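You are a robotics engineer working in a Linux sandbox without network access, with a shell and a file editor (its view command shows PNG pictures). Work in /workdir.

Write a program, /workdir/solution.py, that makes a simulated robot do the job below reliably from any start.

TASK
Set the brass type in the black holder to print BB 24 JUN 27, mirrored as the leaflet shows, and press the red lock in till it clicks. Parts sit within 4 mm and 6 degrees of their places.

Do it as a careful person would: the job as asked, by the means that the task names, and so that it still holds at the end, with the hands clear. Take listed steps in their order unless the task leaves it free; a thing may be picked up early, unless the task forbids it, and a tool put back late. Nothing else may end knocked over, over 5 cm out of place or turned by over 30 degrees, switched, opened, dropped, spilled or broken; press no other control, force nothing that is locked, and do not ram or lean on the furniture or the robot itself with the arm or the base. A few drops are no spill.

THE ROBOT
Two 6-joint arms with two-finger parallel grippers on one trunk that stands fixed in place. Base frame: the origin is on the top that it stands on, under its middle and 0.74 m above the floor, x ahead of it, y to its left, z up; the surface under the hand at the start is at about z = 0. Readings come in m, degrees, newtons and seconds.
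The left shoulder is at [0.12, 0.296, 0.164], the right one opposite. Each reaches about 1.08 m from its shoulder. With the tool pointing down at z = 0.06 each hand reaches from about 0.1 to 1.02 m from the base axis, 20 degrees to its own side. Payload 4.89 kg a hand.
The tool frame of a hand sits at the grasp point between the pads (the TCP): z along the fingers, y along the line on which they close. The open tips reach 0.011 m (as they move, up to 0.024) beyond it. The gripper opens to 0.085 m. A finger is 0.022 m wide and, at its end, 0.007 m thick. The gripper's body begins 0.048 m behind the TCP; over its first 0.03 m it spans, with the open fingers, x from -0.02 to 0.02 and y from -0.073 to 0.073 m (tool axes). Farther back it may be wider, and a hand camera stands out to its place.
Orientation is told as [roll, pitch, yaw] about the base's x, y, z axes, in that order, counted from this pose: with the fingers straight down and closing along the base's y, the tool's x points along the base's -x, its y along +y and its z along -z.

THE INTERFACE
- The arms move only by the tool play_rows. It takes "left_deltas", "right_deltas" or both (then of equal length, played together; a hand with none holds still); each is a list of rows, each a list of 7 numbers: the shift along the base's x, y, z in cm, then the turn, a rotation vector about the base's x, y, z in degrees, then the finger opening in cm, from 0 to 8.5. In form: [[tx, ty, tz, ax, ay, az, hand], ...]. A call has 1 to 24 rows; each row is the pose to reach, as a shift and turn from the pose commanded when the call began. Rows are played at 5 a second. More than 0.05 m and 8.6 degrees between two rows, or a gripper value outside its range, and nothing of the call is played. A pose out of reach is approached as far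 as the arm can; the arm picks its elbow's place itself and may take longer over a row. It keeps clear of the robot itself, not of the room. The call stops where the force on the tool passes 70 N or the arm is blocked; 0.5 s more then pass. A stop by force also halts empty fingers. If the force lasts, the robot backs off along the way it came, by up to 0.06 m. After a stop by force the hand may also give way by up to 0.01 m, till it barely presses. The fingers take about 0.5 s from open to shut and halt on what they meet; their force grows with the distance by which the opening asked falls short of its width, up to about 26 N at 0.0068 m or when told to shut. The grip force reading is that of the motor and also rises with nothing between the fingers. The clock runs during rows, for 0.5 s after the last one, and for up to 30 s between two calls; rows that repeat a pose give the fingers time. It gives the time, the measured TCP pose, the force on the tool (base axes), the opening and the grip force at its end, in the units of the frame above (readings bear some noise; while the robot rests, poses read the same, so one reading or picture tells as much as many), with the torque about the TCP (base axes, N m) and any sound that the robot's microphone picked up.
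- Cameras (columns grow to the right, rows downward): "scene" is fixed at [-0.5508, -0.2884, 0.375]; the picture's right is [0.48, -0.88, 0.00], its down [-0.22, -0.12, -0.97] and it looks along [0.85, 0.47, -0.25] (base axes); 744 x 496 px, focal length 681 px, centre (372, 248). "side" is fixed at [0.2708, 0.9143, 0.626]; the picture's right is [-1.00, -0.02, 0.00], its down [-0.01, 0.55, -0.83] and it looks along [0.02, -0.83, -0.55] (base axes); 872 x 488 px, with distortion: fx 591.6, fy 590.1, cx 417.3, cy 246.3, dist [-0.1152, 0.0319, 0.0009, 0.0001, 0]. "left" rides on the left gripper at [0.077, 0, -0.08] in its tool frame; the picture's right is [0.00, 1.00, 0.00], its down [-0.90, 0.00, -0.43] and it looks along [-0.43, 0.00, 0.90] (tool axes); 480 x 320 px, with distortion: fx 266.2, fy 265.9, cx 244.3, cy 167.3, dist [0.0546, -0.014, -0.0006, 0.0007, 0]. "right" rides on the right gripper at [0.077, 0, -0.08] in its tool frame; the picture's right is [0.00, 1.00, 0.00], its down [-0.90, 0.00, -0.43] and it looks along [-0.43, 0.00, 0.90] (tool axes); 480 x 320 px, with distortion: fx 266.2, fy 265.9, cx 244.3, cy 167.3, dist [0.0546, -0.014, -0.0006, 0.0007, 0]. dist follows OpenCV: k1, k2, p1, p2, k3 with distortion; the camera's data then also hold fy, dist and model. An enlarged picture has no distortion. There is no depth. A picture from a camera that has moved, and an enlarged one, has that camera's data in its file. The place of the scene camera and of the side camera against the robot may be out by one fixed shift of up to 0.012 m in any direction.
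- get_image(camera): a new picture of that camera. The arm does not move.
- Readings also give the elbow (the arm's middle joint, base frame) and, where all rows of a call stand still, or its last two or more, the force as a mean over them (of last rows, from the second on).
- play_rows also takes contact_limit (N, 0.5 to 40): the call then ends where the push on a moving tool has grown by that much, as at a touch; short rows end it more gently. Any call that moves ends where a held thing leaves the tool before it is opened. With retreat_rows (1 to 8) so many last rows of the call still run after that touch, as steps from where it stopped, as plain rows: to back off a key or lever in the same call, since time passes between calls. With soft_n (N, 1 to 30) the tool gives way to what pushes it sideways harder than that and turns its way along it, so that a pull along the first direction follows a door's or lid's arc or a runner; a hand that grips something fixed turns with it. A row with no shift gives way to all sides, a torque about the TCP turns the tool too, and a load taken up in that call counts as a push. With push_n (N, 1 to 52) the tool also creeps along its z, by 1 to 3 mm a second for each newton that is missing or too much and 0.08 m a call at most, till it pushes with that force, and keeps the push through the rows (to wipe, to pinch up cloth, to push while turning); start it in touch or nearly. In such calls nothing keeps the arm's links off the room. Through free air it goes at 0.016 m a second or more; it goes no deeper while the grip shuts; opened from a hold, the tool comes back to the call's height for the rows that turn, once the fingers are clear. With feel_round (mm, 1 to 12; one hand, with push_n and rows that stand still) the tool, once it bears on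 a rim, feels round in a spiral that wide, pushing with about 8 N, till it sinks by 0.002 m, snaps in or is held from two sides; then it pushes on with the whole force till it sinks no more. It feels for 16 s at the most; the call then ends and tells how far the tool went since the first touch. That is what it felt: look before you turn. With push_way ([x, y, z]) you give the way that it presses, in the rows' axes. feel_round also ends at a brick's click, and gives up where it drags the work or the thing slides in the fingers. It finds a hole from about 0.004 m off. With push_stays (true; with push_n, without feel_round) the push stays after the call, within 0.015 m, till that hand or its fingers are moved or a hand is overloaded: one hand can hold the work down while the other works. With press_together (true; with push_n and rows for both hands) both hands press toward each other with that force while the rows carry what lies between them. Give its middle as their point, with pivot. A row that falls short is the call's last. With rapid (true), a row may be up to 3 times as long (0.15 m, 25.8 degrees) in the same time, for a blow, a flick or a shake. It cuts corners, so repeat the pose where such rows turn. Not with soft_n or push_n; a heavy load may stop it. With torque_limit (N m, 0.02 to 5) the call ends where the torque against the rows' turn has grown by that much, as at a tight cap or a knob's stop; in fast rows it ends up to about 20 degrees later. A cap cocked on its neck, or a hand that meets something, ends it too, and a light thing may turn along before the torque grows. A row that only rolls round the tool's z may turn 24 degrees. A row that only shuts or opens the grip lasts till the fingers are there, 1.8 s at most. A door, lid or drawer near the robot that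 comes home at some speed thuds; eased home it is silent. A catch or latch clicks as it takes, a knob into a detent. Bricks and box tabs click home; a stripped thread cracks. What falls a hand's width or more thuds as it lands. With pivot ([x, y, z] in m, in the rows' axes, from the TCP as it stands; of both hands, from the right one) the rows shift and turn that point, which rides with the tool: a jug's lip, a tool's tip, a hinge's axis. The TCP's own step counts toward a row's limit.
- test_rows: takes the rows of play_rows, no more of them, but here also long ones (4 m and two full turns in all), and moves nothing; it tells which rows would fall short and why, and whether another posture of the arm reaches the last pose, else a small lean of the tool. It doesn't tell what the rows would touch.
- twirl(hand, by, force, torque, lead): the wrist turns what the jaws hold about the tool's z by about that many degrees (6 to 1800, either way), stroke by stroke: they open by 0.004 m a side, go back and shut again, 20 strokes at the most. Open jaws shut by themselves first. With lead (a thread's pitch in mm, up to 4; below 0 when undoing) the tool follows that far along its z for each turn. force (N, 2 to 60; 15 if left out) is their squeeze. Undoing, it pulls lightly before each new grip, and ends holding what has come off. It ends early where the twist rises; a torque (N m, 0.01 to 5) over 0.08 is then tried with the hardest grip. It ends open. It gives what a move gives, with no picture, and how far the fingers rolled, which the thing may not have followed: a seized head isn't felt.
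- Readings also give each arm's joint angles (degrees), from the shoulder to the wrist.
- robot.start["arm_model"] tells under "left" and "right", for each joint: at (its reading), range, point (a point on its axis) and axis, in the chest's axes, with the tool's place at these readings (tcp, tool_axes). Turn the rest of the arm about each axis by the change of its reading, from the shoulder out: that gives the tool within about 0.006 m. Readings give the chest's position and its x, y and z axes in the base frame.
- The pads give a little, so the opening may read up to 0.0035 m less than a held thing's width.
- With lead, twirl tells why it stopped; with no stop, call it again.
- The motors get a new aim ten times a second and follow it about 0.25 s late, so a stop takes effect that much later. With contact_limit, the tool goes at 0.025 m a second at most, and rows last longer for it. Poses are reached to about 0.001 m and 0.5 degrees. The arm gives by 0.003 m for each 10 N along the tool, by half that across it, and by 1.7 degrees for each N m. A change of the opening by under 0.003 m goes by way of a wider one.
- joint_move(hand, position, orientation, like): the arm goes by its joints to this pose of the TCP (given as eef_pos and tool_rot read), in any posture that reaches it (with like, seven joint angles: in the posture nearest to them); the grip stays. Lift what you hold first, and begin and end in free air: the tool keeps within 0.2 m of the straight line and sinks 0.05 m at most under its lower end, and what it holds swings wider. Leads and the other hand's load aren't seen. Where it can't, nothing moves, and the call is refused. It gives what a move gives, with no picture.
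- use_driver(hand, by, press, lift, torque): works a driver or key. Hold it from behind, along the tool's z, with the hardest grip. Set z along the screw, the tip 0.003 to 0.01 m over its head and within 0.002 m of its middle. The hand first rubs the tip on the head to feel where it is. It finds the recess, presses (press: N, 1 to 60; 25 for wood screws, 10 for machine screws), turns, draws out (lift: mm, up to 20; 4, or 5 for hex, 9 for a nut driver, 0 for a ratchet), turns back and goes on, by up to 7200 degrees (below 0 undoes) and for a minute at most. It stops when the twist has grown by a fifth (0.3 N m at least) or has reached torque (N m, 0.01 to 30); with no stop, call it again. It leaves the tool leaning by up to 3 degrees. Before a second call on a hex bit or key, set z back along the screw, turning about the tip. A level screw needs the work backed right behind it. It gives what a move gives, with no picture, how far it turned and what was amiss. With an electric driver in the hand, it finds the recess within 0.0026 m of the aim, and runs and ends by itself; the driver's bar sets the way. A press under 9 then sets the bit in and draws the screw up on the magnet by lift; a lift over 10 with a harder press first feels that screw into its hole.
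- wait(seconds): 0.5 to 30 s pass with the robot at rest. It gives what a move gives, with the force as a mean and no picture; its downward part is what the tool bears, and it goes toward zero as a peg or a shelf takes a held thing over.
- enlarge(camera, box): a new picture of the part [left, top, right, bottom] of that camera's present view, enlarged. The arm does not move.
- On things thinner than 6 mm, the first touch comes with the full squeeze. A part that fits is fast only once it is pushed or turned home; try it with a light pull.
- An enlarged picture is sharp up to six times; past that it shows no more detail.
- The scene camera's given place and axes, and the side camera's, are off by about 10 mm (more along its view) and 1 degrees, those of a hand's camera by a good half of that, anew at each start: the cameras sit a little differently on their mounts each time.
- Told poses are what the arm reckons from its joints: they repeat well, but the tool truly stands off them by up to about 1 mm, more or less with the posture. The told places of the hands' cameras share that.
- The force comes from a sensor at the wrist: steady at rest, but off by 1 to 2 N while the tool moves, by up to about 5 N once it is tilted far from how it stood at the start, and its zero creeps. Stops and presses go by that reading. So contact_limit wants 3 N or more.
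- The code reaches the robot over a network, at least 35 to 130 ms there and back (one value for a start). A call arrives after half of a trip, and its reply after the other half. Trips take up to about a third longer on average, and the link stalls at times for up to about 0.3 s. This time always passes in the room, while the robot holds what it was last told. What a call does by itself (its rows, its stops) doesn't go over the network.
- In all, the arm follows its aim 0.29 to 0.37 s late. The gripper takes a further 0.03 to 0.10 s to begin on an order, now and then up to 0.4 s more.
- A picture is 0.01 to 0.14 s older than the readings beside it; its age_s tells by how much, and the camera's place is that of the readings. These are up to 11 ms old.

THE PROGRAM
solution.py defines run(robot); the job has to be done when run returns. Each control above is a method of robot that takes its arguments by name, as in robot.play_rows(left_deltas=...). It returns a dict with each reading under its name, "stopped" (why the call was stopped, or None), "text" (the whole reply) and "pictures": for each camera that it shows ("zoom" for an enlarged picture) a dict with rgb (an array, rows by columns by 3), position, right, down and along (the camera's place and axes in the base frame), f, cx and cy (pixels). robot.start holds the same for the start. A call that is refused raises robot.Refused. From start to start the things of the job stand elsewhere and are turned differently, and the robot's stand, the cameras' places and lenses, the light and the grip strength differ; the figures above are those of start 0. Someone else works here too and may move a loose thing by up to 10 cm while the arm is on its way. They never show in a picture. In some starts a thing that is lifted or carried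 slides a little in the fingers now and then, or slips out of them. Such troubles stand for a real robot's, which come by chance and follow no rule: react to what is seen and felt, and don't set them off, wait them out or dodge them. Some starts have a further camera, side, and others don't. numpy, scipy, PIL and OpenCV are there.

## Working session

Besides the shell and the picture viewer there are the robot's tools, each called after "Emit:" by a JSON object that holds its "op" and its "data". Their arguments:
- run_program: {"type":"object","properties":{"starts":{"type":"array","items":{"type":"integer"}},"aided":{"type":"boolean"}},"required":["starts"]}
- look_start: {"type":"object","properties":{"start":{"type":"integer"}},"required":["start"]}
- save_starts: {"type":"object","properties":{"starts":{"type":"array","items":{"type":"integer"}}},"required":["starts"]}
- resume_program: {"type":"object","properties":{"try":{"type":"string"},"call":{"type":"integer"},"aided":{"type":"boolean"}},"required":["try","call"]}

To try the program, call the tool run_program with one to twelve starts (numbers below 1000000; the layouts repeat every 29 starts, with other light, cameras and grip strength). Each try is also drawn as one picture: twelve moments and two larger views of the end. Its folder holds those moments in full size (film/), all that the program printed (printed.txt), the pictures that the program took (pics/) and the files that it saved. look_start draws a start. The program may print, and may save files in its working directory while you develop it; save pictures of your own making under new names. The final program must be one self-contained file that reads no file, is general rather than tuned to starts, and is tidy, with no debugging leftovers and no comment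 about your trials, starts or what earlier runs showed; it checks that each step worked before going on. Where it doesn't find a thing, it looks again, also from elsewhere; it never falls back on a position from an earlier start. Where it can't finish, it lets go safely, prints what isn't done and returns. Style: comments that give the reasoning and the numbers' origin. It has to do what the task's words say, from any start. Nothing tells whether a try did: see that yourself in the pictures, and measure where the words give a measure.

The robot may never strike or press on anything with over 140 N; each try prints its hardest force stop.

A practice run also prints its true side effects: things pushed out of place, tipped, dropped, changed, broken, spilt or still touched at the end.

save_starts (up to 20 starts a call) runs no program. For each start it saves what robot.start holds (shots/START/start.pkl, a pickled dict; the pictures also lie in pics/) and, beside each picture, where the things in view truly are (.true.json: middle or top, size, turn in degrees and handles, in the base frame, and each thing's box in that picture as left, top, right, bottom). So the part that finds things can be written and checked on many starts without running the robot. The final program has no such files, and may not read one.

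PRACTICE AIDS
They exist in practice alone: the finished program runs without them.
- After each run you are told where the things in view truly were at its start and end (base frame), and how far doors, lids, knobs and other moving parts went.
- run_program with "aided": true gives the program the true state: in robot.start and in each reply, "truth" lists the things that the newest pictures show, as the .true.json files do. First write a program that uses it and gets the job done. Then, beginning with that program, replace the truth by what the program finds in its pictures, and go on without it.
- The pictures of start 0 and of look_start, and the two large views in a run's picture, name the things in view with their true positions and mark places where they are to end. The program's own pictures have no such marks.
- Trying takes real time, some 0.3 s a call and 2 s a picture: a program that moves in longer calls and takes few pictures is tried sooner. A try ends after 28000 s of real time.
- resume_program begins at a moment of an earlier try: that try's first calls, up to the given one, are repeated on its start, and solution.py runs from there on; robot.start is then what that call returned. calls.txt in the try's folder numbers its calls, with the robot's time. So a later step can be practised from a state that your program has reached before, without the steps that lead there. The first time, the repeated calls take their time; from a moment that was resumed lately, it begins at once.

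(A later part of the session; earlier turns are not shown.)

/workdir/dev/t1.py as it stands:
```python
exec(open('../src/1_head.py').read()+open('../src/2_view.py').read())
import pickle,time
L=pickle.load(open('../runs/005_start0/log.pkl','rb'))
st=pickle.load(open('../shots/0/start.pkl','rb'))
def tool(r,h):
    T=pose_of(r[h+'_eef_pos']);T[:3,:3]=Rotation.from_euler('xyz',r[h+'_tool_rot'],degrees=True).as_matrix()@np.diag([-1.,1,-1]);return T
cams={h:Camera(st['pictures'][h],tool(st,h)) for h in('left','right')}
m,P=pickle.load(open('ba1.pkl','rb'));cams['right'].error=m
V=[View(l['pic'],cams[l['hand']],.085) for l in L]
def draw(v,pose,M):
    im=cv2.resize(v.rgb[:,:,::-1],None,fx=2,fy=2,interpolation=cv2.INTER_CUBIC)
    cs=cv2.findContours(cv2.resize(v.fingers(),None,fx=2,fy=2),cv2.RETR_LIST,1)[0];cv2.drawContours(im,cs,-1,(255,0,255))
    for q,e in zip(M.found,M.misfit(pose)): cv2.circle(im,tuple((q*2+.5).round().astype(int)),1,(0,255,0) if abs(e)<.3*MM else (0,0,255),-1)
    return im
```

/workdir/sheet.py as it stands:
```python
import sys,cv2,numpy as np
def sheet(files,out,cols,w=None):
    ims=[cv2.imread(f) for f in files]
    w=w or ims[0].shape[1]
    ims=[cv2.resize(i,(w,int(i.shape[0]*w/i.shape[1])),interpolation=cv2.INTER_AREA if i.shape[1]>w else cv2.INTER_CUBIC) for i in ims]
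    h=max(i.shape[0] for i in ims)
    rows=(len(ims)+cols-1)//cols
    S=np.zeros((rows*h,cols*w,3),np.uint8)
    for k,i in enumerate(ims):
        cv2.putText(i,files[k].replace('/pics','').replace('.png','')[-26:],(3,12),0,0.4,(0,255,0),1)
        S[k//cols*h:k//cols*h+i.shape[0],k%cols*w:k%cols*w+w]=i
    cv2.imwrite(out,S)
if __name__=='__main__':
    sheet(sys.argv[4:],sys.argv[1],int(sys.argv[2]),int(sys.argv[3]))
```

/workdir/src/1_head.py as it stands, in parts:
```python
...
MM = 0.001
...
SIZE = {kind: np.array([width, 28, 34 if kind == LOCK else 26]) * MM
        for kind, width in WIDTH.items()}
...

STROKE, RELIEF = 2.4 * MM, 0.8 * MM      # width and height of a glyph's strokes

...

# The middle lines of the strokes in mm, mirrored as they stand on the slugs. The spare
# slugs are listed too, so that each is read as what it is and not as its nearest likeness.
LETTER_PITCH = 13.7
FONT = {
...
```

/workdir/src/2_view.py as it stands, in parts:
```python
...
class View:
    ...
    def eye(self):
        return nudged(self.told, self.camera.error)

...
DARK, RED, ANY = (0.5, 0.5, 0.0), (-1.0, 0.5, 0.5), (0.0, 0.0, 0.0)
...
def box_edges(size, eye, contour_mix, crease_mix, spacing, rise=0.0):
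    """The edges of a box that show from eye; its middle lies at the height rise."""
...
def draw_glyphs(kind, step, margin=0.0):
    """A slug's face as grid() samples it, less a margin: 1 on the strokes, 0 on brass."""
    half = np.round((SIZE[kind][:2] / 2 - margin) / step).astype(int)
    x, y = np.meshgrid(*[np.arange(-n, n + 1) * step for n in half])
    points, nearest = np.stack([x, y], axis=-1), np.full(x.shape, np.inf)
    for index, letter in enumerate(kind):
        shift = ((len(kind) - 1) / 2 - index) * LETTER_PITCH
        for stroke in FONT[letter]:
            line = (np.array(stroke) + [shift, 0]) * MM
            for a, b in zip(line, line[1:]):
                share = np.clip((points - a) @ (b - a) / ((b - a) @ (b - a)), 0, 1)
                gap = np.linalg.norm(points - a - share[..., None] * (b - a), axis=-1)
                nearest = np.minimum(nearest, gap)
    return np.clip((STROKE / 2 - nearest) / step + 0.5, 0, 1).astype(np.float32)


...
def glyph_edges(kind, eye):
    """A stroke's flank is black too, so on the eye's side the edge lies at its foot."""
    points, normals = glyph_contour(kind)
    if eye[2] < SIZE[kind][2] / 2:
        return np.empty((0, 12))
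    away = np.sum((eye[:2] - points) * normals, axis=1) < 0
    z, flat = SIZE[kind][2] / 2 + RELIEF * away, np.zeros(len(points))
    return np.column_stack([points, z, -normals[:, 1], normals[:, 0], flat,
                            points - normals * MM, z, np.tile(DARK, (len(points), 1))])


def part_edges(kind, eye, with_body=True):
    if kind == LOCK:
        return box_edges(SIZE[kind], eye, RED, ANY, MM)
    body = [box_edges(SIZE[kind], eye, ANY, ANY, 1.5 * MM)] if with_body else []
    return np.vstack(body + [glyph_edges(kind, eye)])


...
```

View /tmp/b.png

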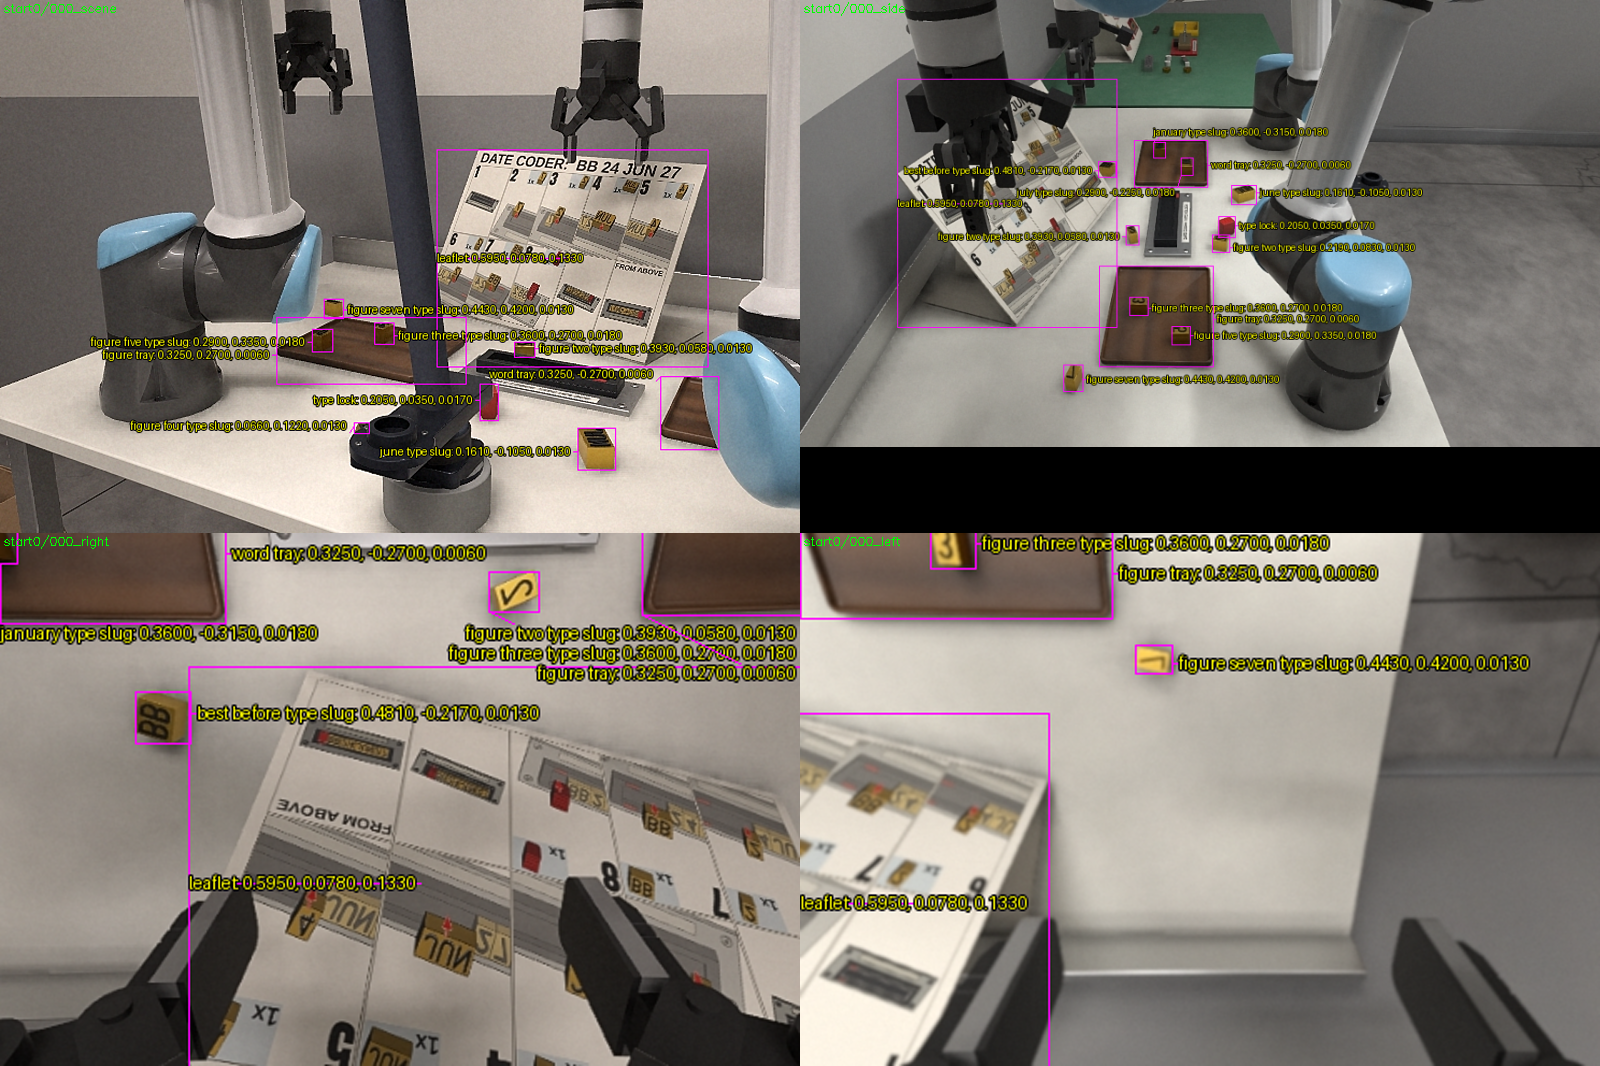

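View /tmp/maps.png

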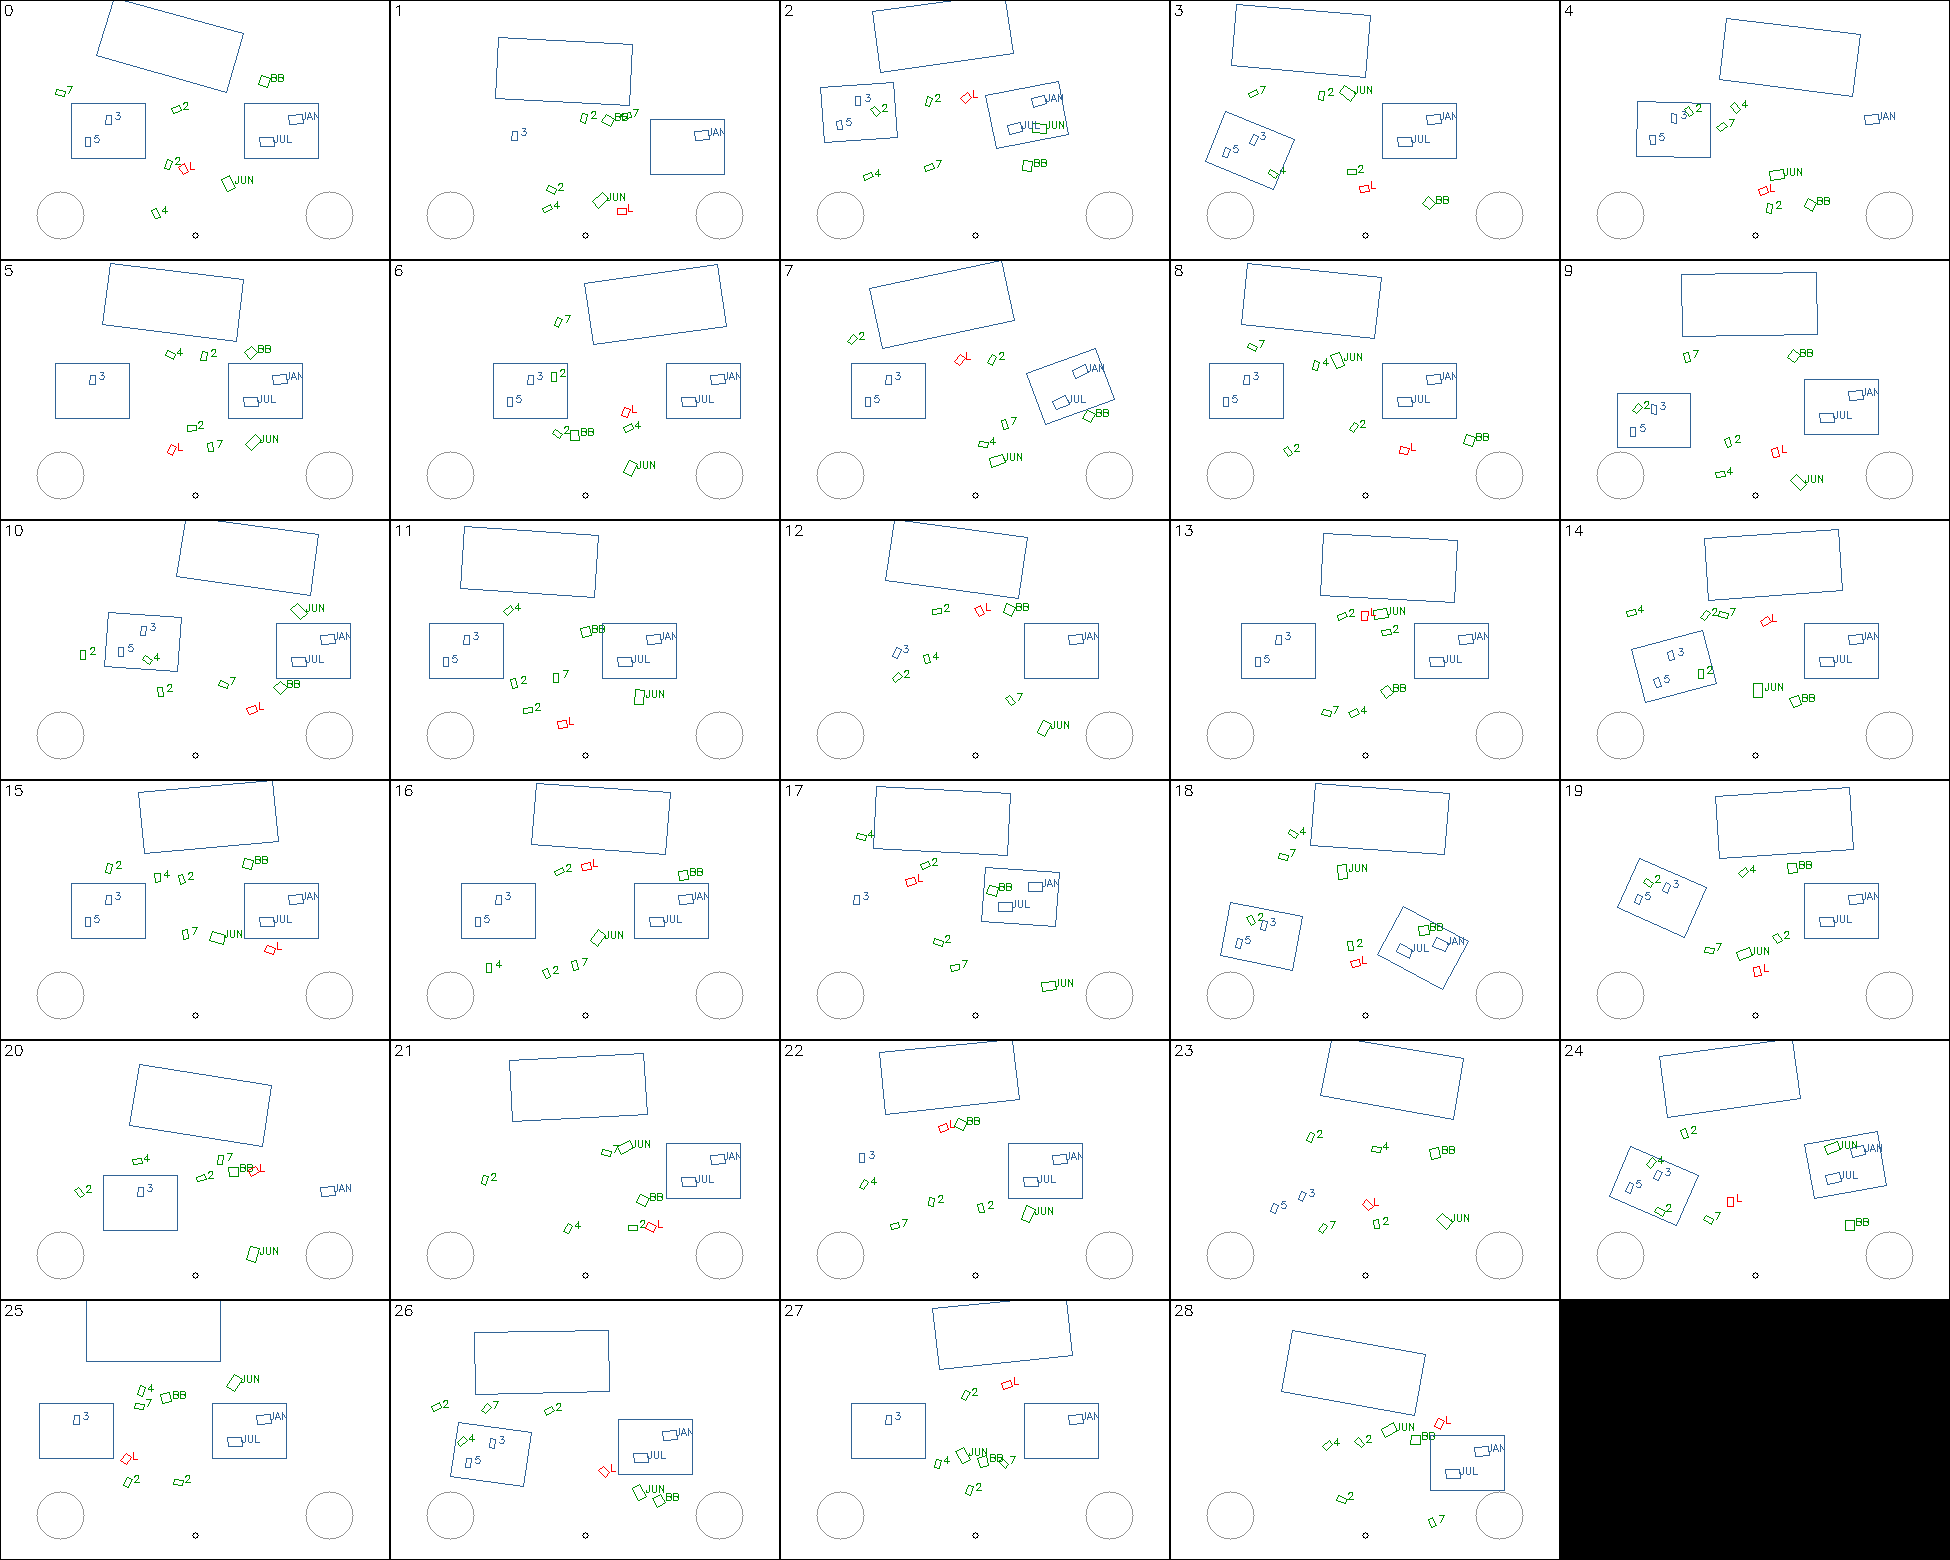

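```bash
cd /workdir && python3 - <<'E'
import re
s=open('src/1_head.py').read()
s=s.replace('STROKE, RELIEF = 2.4 * MM, 0.8 * MM      # width and height of a glyph\'s strokes',
'STROKE, RELIEF = 2.4 * MM, 1.9 * MM      # width and height of a glyph\'s strokes\nBEVEL = 0.2 * MM                        # rounded corners make a body look this much smaller')
s=s.replace('LETTER_PITCH = 13.7','LETTER_PITCH, FONT_UNIT = 13.7, 0.98 * MM')
s=s.replace("# The middle lines of the strokes in mm, mirrored","# The middle lines of the strokes, mirrored")
open('src/1_head.py','w').write(s)
s=open('src/2_view.py').read()
s=s.replace('line = (np.array(stroke) + [shift, 0]) * MM','line = (np.array(stroke) + [shift, 0]) * FONT_UNIT')
s=s.replace('''    away = np.sum((eye[:2] - points) * normals, axis=1) < 0
    z, flat = SIZE[kind][2] / 2 + RELIEF * away, np.zeros(len(points))''','''    facing = np.sum((eye[:2] - points) * normals, axis=1) > 0
    z, flat = SIZE[kind][2] / 2 - RELIEF * facing, np.zeros(len(points))''')
s=s.replace('''        return box_edges(SIZE[kind], eye, RED, ANY, MM)
    body = [box_edges(SIZE[kind], eye, ANY, ANY, 1.5 * MM)] if with_body else []
    return np.vstack(body + [glyph_edges(kind, eye)])''','''        return box_edges(SIZE[kind] - 2 * BEVEL, eye, RED, ANY, MM)
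    size = SIZE[kind] - [2 * BEVEL, 2 * BEVEL, RELIEF]
    body = [box_edges(size, eye, ANY, ANY, 1.5 * MM, -RELIEF / 2)] if with_body else []
    return np.vstack(body + [glyph_edges(kind, eye)])''')
open('src/2_view.py','w').write(s)
E
cd dev && python3 t3.py
```

```text
27 2 [-1.12 -0.3   0.03] [-0.08  0.63 -0.07] 0.98 glyph 0.02 0.1 body nan nan
28 2 [-1.57 -1.02  1.54] [ 0.44  0.38 -0.16] 0.86 glyph -0.05 0.17 body nan nan
29 2 [-1.54  0.21  0.42] [-0.02  0.77  0.05] 0.86 glyph -0.07 0.2 body nan nan
30 JUN [-0.93 -0.65 -1.33] [-1.13 -0.45  0.25] 0.92 glyph 0.07 0.13 body nan nan
31 JUN [-0.93  0.1  -0.95] [-0.3  -0.13  0.2 ] 1.0 glyph 0.03 0.08 body nan nan
32 JUN [-1.27 -0.52 -1.02] [ 0.23 -0.42  0.43] 0.99 glyph 0.01 0.07 body nan nan
33 2 [-0.   -0.83 -1.02] [-0.45  0.32 -0.14] 0.9 glyph 0.02 0.15 body nan nan
34 2 [ 1.05 -0.67  1.38] [ 0.12 -0.47 -0.15] 0.97 glyph -0.02 0.13 body nan nan
35 2 [-0.1  -1.38  0.46] [ 0.09  0.47 -0.1 ] 0.78 glyph -0.09 0.18 body nan nan
36 BB [-0.52 -0.72  0.84] [ 0.13 -0.01 -0.11] 0.95 glyph 0.06 0.12 body nan nan
37 BB [-0.22 -1.04  0.23] [ 0.17 -0.57 -0.23] 0.98 glyph 0.03 0.09 body nan nan
38 BB [-0.6  -0.69 -0.03] [ 0.15 -0.22 -0.12] 0.99 glyph 0.01 0.08 body nan nan
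39 lock [ 0.07 -0.17  0.95] [ 1.08 -1.17  0.03] 0.82 glyph 0.02 0.1 body nan nan
40 lock [-0.12 -0.1  -0.92] [-0.16 -0.68 -0.58] 0.84 glyph -0.01 0.11 body nan nan
41 lock [-0.18 -0.3   0.25] [-0.06 -1.19 -0.08] 0.84 glyph 0.02 0.09 body nan nan
42 JUL [ 0.71 -0.41 -2.43] [-0.41 -0.28 -0.  ] 0.89 glyph 0.05 0.12 body nan nan
43 JUL [ 0.53 -0.63 -0.23] [-0.02 -0.74  0.06] 0.94 glyph 0.05 0.11 body nan nan
44 JUL [ 0.7  -0.31 -1.61] [-0.24  0.04  0.03] 0.99 glyph 0.0 0.1 body nan nan
45 JAN [ 0.48 -0.57 -0.57] [-0.46  0.76  0.03] 0.9 glyph 0.06 0.1 body nan nan
46 JAN [ 0.5  -0.48  0.12] [ 0.42 -0.1  -0.02] 0.89 glyph 0.05 0.11 body nan nan
47 JAN [ 0.61 -0.6  -1.06] [-0.34 -0.27 -0.04] 0.99 glyph 0.02 0.09 body nan nan
48 7 [1.62 3.82 2.25] [-0.31  0.43  0.26] 0.97 glyph 0.02 0.11 body nan nan
49 7 [ 4.6  -4.33  1.77] [-0.3   1.13  0.34] 0.91 glyph -0.02 0.12 body nan nan
50 7 [-2.84  3.54  2.54] [0.23 0.69 0.55] 0.85 glyph -0.01 0.19 body nan nan
51 4 [-5.28 -3.41  1.5 ] [ 0.61 -0.68 -0.27] 0.99 glyph 0.01 0.1 body nan nan
52 4 [-6.15  0.88  2.36] [ 0.38 -0.57 -0.58] 0.98 glyph 0.01 0.12 body nan nan
53 4 [-4.95 -3.78  3.17] [ 0.32  0.25 -0.03] 0.96 glyph 0.01 0.13 body nan nan
54 5 [-3.49  3.2   3.49] [ 0.24 -0.58  0.25] 0.86 glyph 0.02 0.17 body nan nan
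55 5 [4.01 4.47 3.01] [-0.17 -0.07  0.13] 0.9 glyph 0.01 0.14 body nan nan
56 5 [-4.19 -1.65  3.64] [ 0.51 -0.33 -0.15] 0.86 glyph -0.0 0.16 body nan nan
57 3 [-3.54  2.7   3.38] [ 0.1  -0.32  0.01] 0.95 glyph 0.02 0.13 body nan nan
58 3 [3.44 4.68 3.66] [-0.52 -0.39 -0.06] 0.96 glyph 0.02 0.12 body nan nan
59 3 [-4.09 -2.27  3.75] [ 0.37 -0.03 -0.  ] 0.84 glyph 0.01 0.17 body nan nan
numpy/_core/fromnumeric.py:3860: RuntimeWarning: Mean of empty slice.
  return _methods._mean(a, axis=axis, dtype=dtype,
numpy/_core/_methods.py:144: RuntimeWarning: invalid value encountered in scalar divide
  ret = ret.dtype.type(ret / rcount)
numpy/_core/_methods.py:222: RuntimeWarning: Degrees of freedom <= 0 for slice
  ret = _var(a, axis=axis, dtype=dtype, out=out, ddof=ddof,
numpy/_core/_methods.py:180: RuntimeWarning: invalid value encountered in divide
  arrmean = um.true_divide(arrmean, div, out=arrmean,
numpy/_core/_methods.py:214: RuntimeWarning: invalid value encountered in scalar divide
  ret = ret.dtype.type(ret / rcount)
```

View /tmp/a.png

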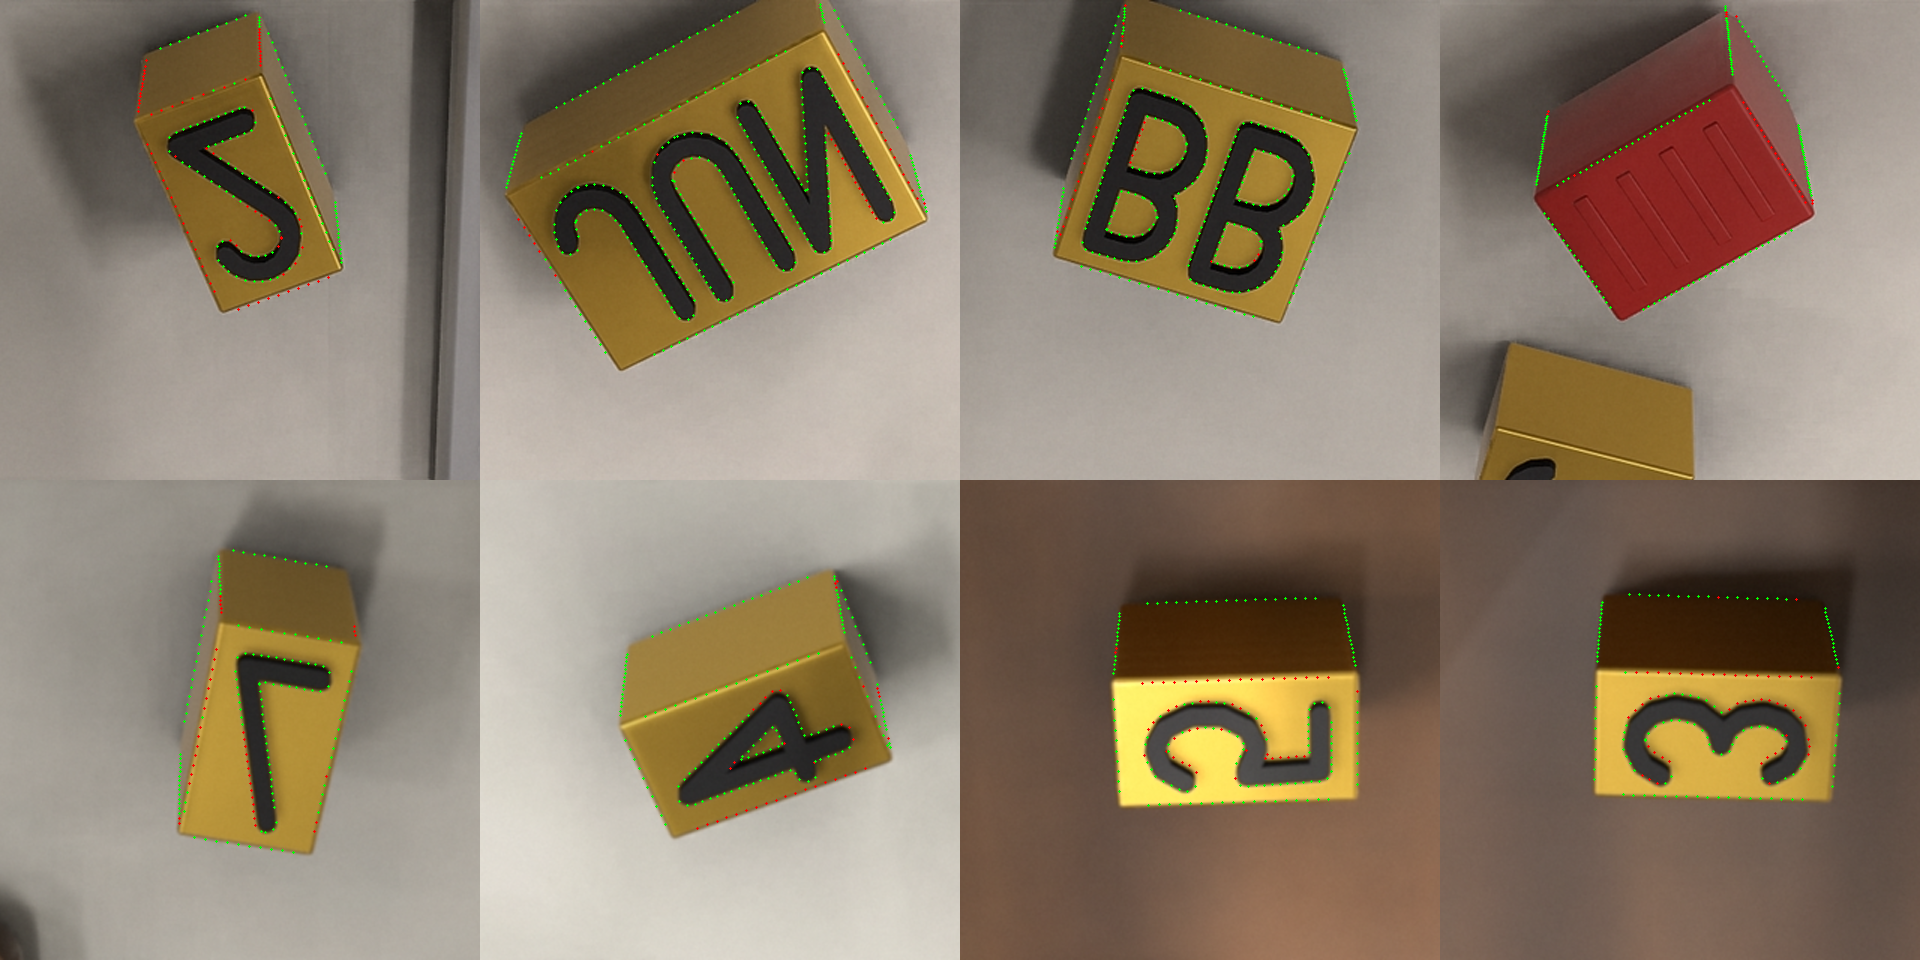

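```bash
cd /workdir && cat dev/clear.py; cat runs/006_start0/printed.txt | cut -c1-420 | tail -40; python3 - <<'E'
import pickle
st=pickle.load(open('shots/0/start.pkl','rb'))
print(st['arm_model']); print(st.keys())
E
ls runs/008_start0/pics; python3 sheet.py /tmp/b.png 3 620 $(ls runs/008_start0/pics/*.png | tail -9)
```

```text
import sys;sys.path.insert(0,'.')
from maps import *
def rect(t,n=30):
    a=np.radians(t['yaw']);R=np.array([[np.cos(a),-np.sin(a)],[np.sin(a),np.cos(a)]]);w,h=t['size'][:2]
    s=np.linspace(-1,1,n);o=np.ones(n)
    return (np.vstack([np.c_[s,o],np.c_[s,-o],np.c_[o,s],np.c_[-o,s]])*[w/2,h/2])@R.T+t['centre'][:2]
def sd(P,t):
    a=np.radians(t['yaw']);R=np.array([[np.cos(a),-np.sin(a)],[np.sin(a),np.cos(a)]])
    q=abs((P-t['centre'][:2])@R)-np.array(t['size'][:2])/2
A=[];B=[];C=[]
for s in range(29):
    T=truth(s);parts=[t for t in T if len(nm(t))<4];lf=[t for t in T if nm(t)=='leaflet'][0]
    for t in parts:
        if nm(t) in('3','5','JUL','JAN'):continue
        d,o=min((sd(rect(t),u).min(),nm(u)) for u in parts if u is not t);A.append((round(d*1000),s,nm(t),o))
        a=np.radians(lf['yaw']);loc=(np.array(t['centre'][:2])-lf['centre'][:2])@np.array([[np.cos(a),-np.sin(a)],[np.sin(a),np.cos(a)]])
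        B.append((round(sd(np.array([t['centre'][:2]]),lf)[0]*1000),s,nm(t),(loc*1000).round().tolist(),(t['yaw']-lf['yaw'])%180))
        C.append((round(np.hypot(*t['centre'][:2])*1000),s,nm(t),t['centre'][:2],t['yaw']))
print(sorted(A)[:24]);print(*sorted(B)[:14],sep='\n');print(*sorted(C)[:10],sep='\n')
STOP stopped in row 21 (right hand): the force on the tool changed by as much as was asked; the commanded pose now lies on the row's line, as far along as the tool got
touch 8.5 11.1 [0.22, -0.0396, 0.0111] [0.0, 0.0, 0.0] F [0.2, 0.1, 1.0] open 0.0853 0.3 ["stopped in row 21 (right hand): the force on the tool changed by as much as was asked; the commanded pose now lies on the row's line, as far along as the tool got"]
STOP stopped in row 9 (right hand): the force on the tool changed by as much as was asked; the commanded pose now lies on the row's line, as far along as the tool got
touch 5.0 16.3 [0.2199, -0.04, 0.0207] [0.0, 0.0, 0.0] F [0.6, 0.4, 1.0] open 0.0504 0.1 ["stopped in row 9 (right hand): the force on the tool changed by as much as was asked; the commanded pose now lies on the row's line, as far along as the tool got"]
STOP stopped in row 8 (right hand): the force on the tool changed by as much as was asked; the commanded pose now lies on the row's line, as far along as the tool got
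touch 3.8 21.2 [0.2199, -0.0402, 0.0227] [0.0, 0.0, 0.0] F [0.6, 0.4, 0.7] open 0.0384 0.1 ["stopped in row 8 (right hand): the force on the tool changed by as much as was asked; the commanded pose now lies on the row's line, as far along as the tool got"]
STOP stopped in row 8 (right hand): the force on the tool changed by as much as was asked; the commanded pose now lies on the row's line, as far along as the tool got
touch 2.8 26.1 [0.2202, -0.0401, 0.0237] [0.0, 0.0, 0.0] F [0.3, 0.0, 1.0] open 0.0284 0.6 ["stopped in row 8 (right hand): the force on the tool changed by as much as was asked; the commanded pose now lies on the row's line, as far along as the tool got"]
STOP stopped in row 8 (right hand): the force on the tool changed by as much as was asked; the commanded pose now lies on the row's line, as far along as the tool got
touch 0 30.9 [0.22, -0.0395, 0.0238] [0.0, 0.0, 0.0] F [0.4, 0.2, 1.1] open 0.0 19.8 ["stopped in row 8 (right hand): the force on the tool changed by as much as was asked; the commanded pose now lies on the row's line, as far along as the tool got"]
down 37.9 [0.3928, 0.0577, 0.038] [0.1, -0.1, 20.8] F [0.3, -0.3, 0.3] open 0.04 0.0 []
grip 40.1 [0.3928, 0.0577, 0.038] [0.1, -0.1, 21.3] F [0.7, -0.1, 0.4] open 0.0 20.7 []
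lifted 43.2 [0.3925, 0.0585, 0.0873] [-0.4, 0.2, 20.8] F [0.1, -0.1, 0.3] open 0.0 21.2 []
hover 48.7 [0.3249, 0.0556, 0.0673] [-0.1, 0.1, -89.8] F [0.5, 0.5, 0.8] open 0.0 20.7 []
in 54.0 [0.3238, 0.0553, 0.046] [-0.1, 0.1, -89.8] F [0.3, -0.1, 0.7] open 0.0 21.0 []
rest 55.4 [0.3239, 0.0554, 0.046] [-0.1, 0.1, -89.8] F [0.2, 0.0, 0.6] open 0.0 20.8 []
open 57.3 [0.3239, 0.056, 0.0469] [0.1, 0.1, -90.1] F [0.4, 1.1, 2.2] open 0.0379 0.0 []
down 64.5 [0.2051, 0.0351, 0.0455] [0.0, 0.3, -59.3] F [-0.1, 0.6, 0.2] open 0.04 0.1 []
grip 66.5 [0.2051, 0.0351, 0.0454] [0.0, 0.2, -59.2] F [0.1, 0.3, 0.7] open 0.028 25.3 []
lifted 69.8 [0.2048, 0.0348, 0.0952] [0.0, 0.2, -59.2] F [0.7, 0.1, -0.5] open 0.028 25.2 []
hover 74.1 [0.3242, -0.0707, 0.0752] [0.1, 0.0, -90.3] F [0.7, 0.0, 0.4] open 0.028 26.0 []
STOP stopped in row 16 (right hand): the force on the tool changed by as much as was asked; the commanded pose now lies on the row's line, as far along as the tool got
in 78.0 [0.325, -0.0708, 0.0615] [0.0, 0.1, -90.3] F [1.6, 1.1, -2.2] open 0.028 26.5 ['heard: snap', "stopped in row 16 (right hand): the force on the tool changed by as much as was asked; the commanded pose now lies on the row's line, as far along as the tool got"]
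rest 79.4 [0.325, -0.0708, 0.0615] [0.0, 0.1, -90.3] F [3.4, 1.7, -2.5] open 0.028 26.1 []
STOP stopped in row 6 (right hand): the force on the tool changed by as much as was asked; the commanded pose now lies on the row's line, as far along as the tool got
press 10 81.2 [0.3251, -0.0708, 0.0615] [0.0, 0.1, -90.1] F [1.1, 0.1, 0.9] open 0.028 25.5 ["stopped in row 6 (right hand): the force on the tool changed by as much as was asked; the commanded pose now lies on the row's line, as far along as the tool got"]
STOP stopped in row 8 (right hand): the force on the tool changed by as much as was asked; the commanded pose now lies on the row's line, as far along as the tool got
press 15 83.4 [0.325, -0.0708, 0.0615] [0.1, 0.0, -90.0] F [0.2, -0.1, 1.1] open 0.028 25.8 ["stopped in row 8 (right hand): the force on the tool changed by as much as was asked; the commanded pose now lies on the row's line, as far along as the tool got"]
STOP stopped in row 10 (right hand): the force on the tool changed by as much as was asked; the commanded pose now lies on the row's line, as far along as the tool got
press 20 86.0 [0.325, -0.0707, 0.0615] [0.2, -0.1, -90.1] F [-0.2, 0.2, 1.5] open 0.028 26.5 ["stopped in row 10 (right hand): the force on the tool changed by as much as was asked; the commanded pose now lies on the row's line, as far along as the tool got"]
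press 30 89.2 [0.3249, -0.0704, 0.0599] [0.0, -0.3, -89.8] F [-3.1, -2.8, 29.4] open 0.028 25.6 []
open 91.6 [0.3249, -0.0705, 0.0599] [0.0, -0.3, -89.8] F [0.6, 0.1, 0.9] open 0.036 0.0 []
{'left': {'at': [-25.63, -12.77, 0.0, 101.23, 88.3, 89.99, -25.66], 'range': [[-170.0, 170.0], [-95.0, 112.0], [0.0, 0.0], [2.0, 164.0], [-66.0, 273.0], [-170.0, 170.0], [-175.0, 175.0]], 'point': [[0.06, 0.42, 0.0], [0.1197, 0.2956, 0.0], [0.1197, 0.2956, 0.0], [-0.0217, 0.3731, 0.4145], [0.3316, 0.5425, 0.4251], [0.3865, 0.428, 0.4251], [0.4765, 0.4712, 0.3248]], 'axis': [[0.0, 0.0, -1.0], [-0.4325, 0.9016, 0.0], [0.0, 0.0, 0.0], [-0.4325, 0.9016, 0.0], [0.4325, -0.9016, 0.0], [0.9016, 0.4325, -0.0027], [0.0024, 0.0013, 1.0]], 'slides': [False, False, False, False, False, False, False], 'tcp': [0.4761, 0.471, 0.1827], 'tool_axes': [[-1.0, 0.0005, 0.0024], [0.0005, 1.0, -0.0013], [-0.0024, -0.0013, -1.0]]}, 'right': {'at': [30.49, 9.74, 0.0, 88.56, 98.29, 89.98, 30.47], 'range': [[-170.0, 170.0], [-95.0, 112.0], [0.0, 0.0], [2.0, 164.0], [-66.0, 273.0], [-170.0, 170.0], [-175.0, 175.0]], 'point': [[0.06, -0.42, 0.0], [-0.01, -0.3011, 0.0], [-0.01, -0.3011, 0.0], [0.1184, -0.3775, 0.4189], [0.4526, -0.1807, 0.3624], [0.3882, -0.0712, 0.3624], [0.4743, -0.0205, 0.2623]], 'axis': [[0.0, 0.0, 1.0], [-0.5074, 0.8617, 0.0], [0.0, 0.0, 0.0], [-0.5074, 0.8617, 0.0], [0.5074, -0.8617, 0.0], [-0.8617, -0.5074, 0.0001], [-0.0002, 0.0002, -1.0]], 'slides': [False, False, False, False, False, False, False], 'tcp': [0.4743, -0.0204, 0.1203], 'tool_axes': [[-1.0, -0.0003, 0.0002], [-0.0003, 1.0, 0.0002], [-0.0002, 0.0002, -1.0]]}}
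dict_keys(['stopped', 'text', 'time', 'left_eef_pos', 'left_tool_rot', 'left_wrist_force', 'left_ft_torque', 'left_opening', 'left_gripper_force', 'left_joint angles', 'left_elbow', 'right_eef_pos', 'right_tool_rot', 'right_wrist_force', 'right_ft_torque', 'right_opening', 'right_gripper_force', 'right_joint angles', 'right_elbow', 'chest position', 'chest axes', 'pictures', 'arm_model'])
000_left.json
000_left.png
000_right.json
000_right.png
000_scene.json
000_scene.png
000_side.json
000_side.png
004_zoom.json
004_zoom.png
007_zoom.json
007_zoom.png
008_zoom.json
008_zoom.png
010_zoom.json
010_zoom.png
012_zoom.json
012_zoom.png
016_zoom.json
016_zoom.png
020_zoom.json
020_zoom.png
023_zoom.json
023_zoom.png
025_zoom.json
025_zoom.png
028_zoom.json
028_zoom.png
```

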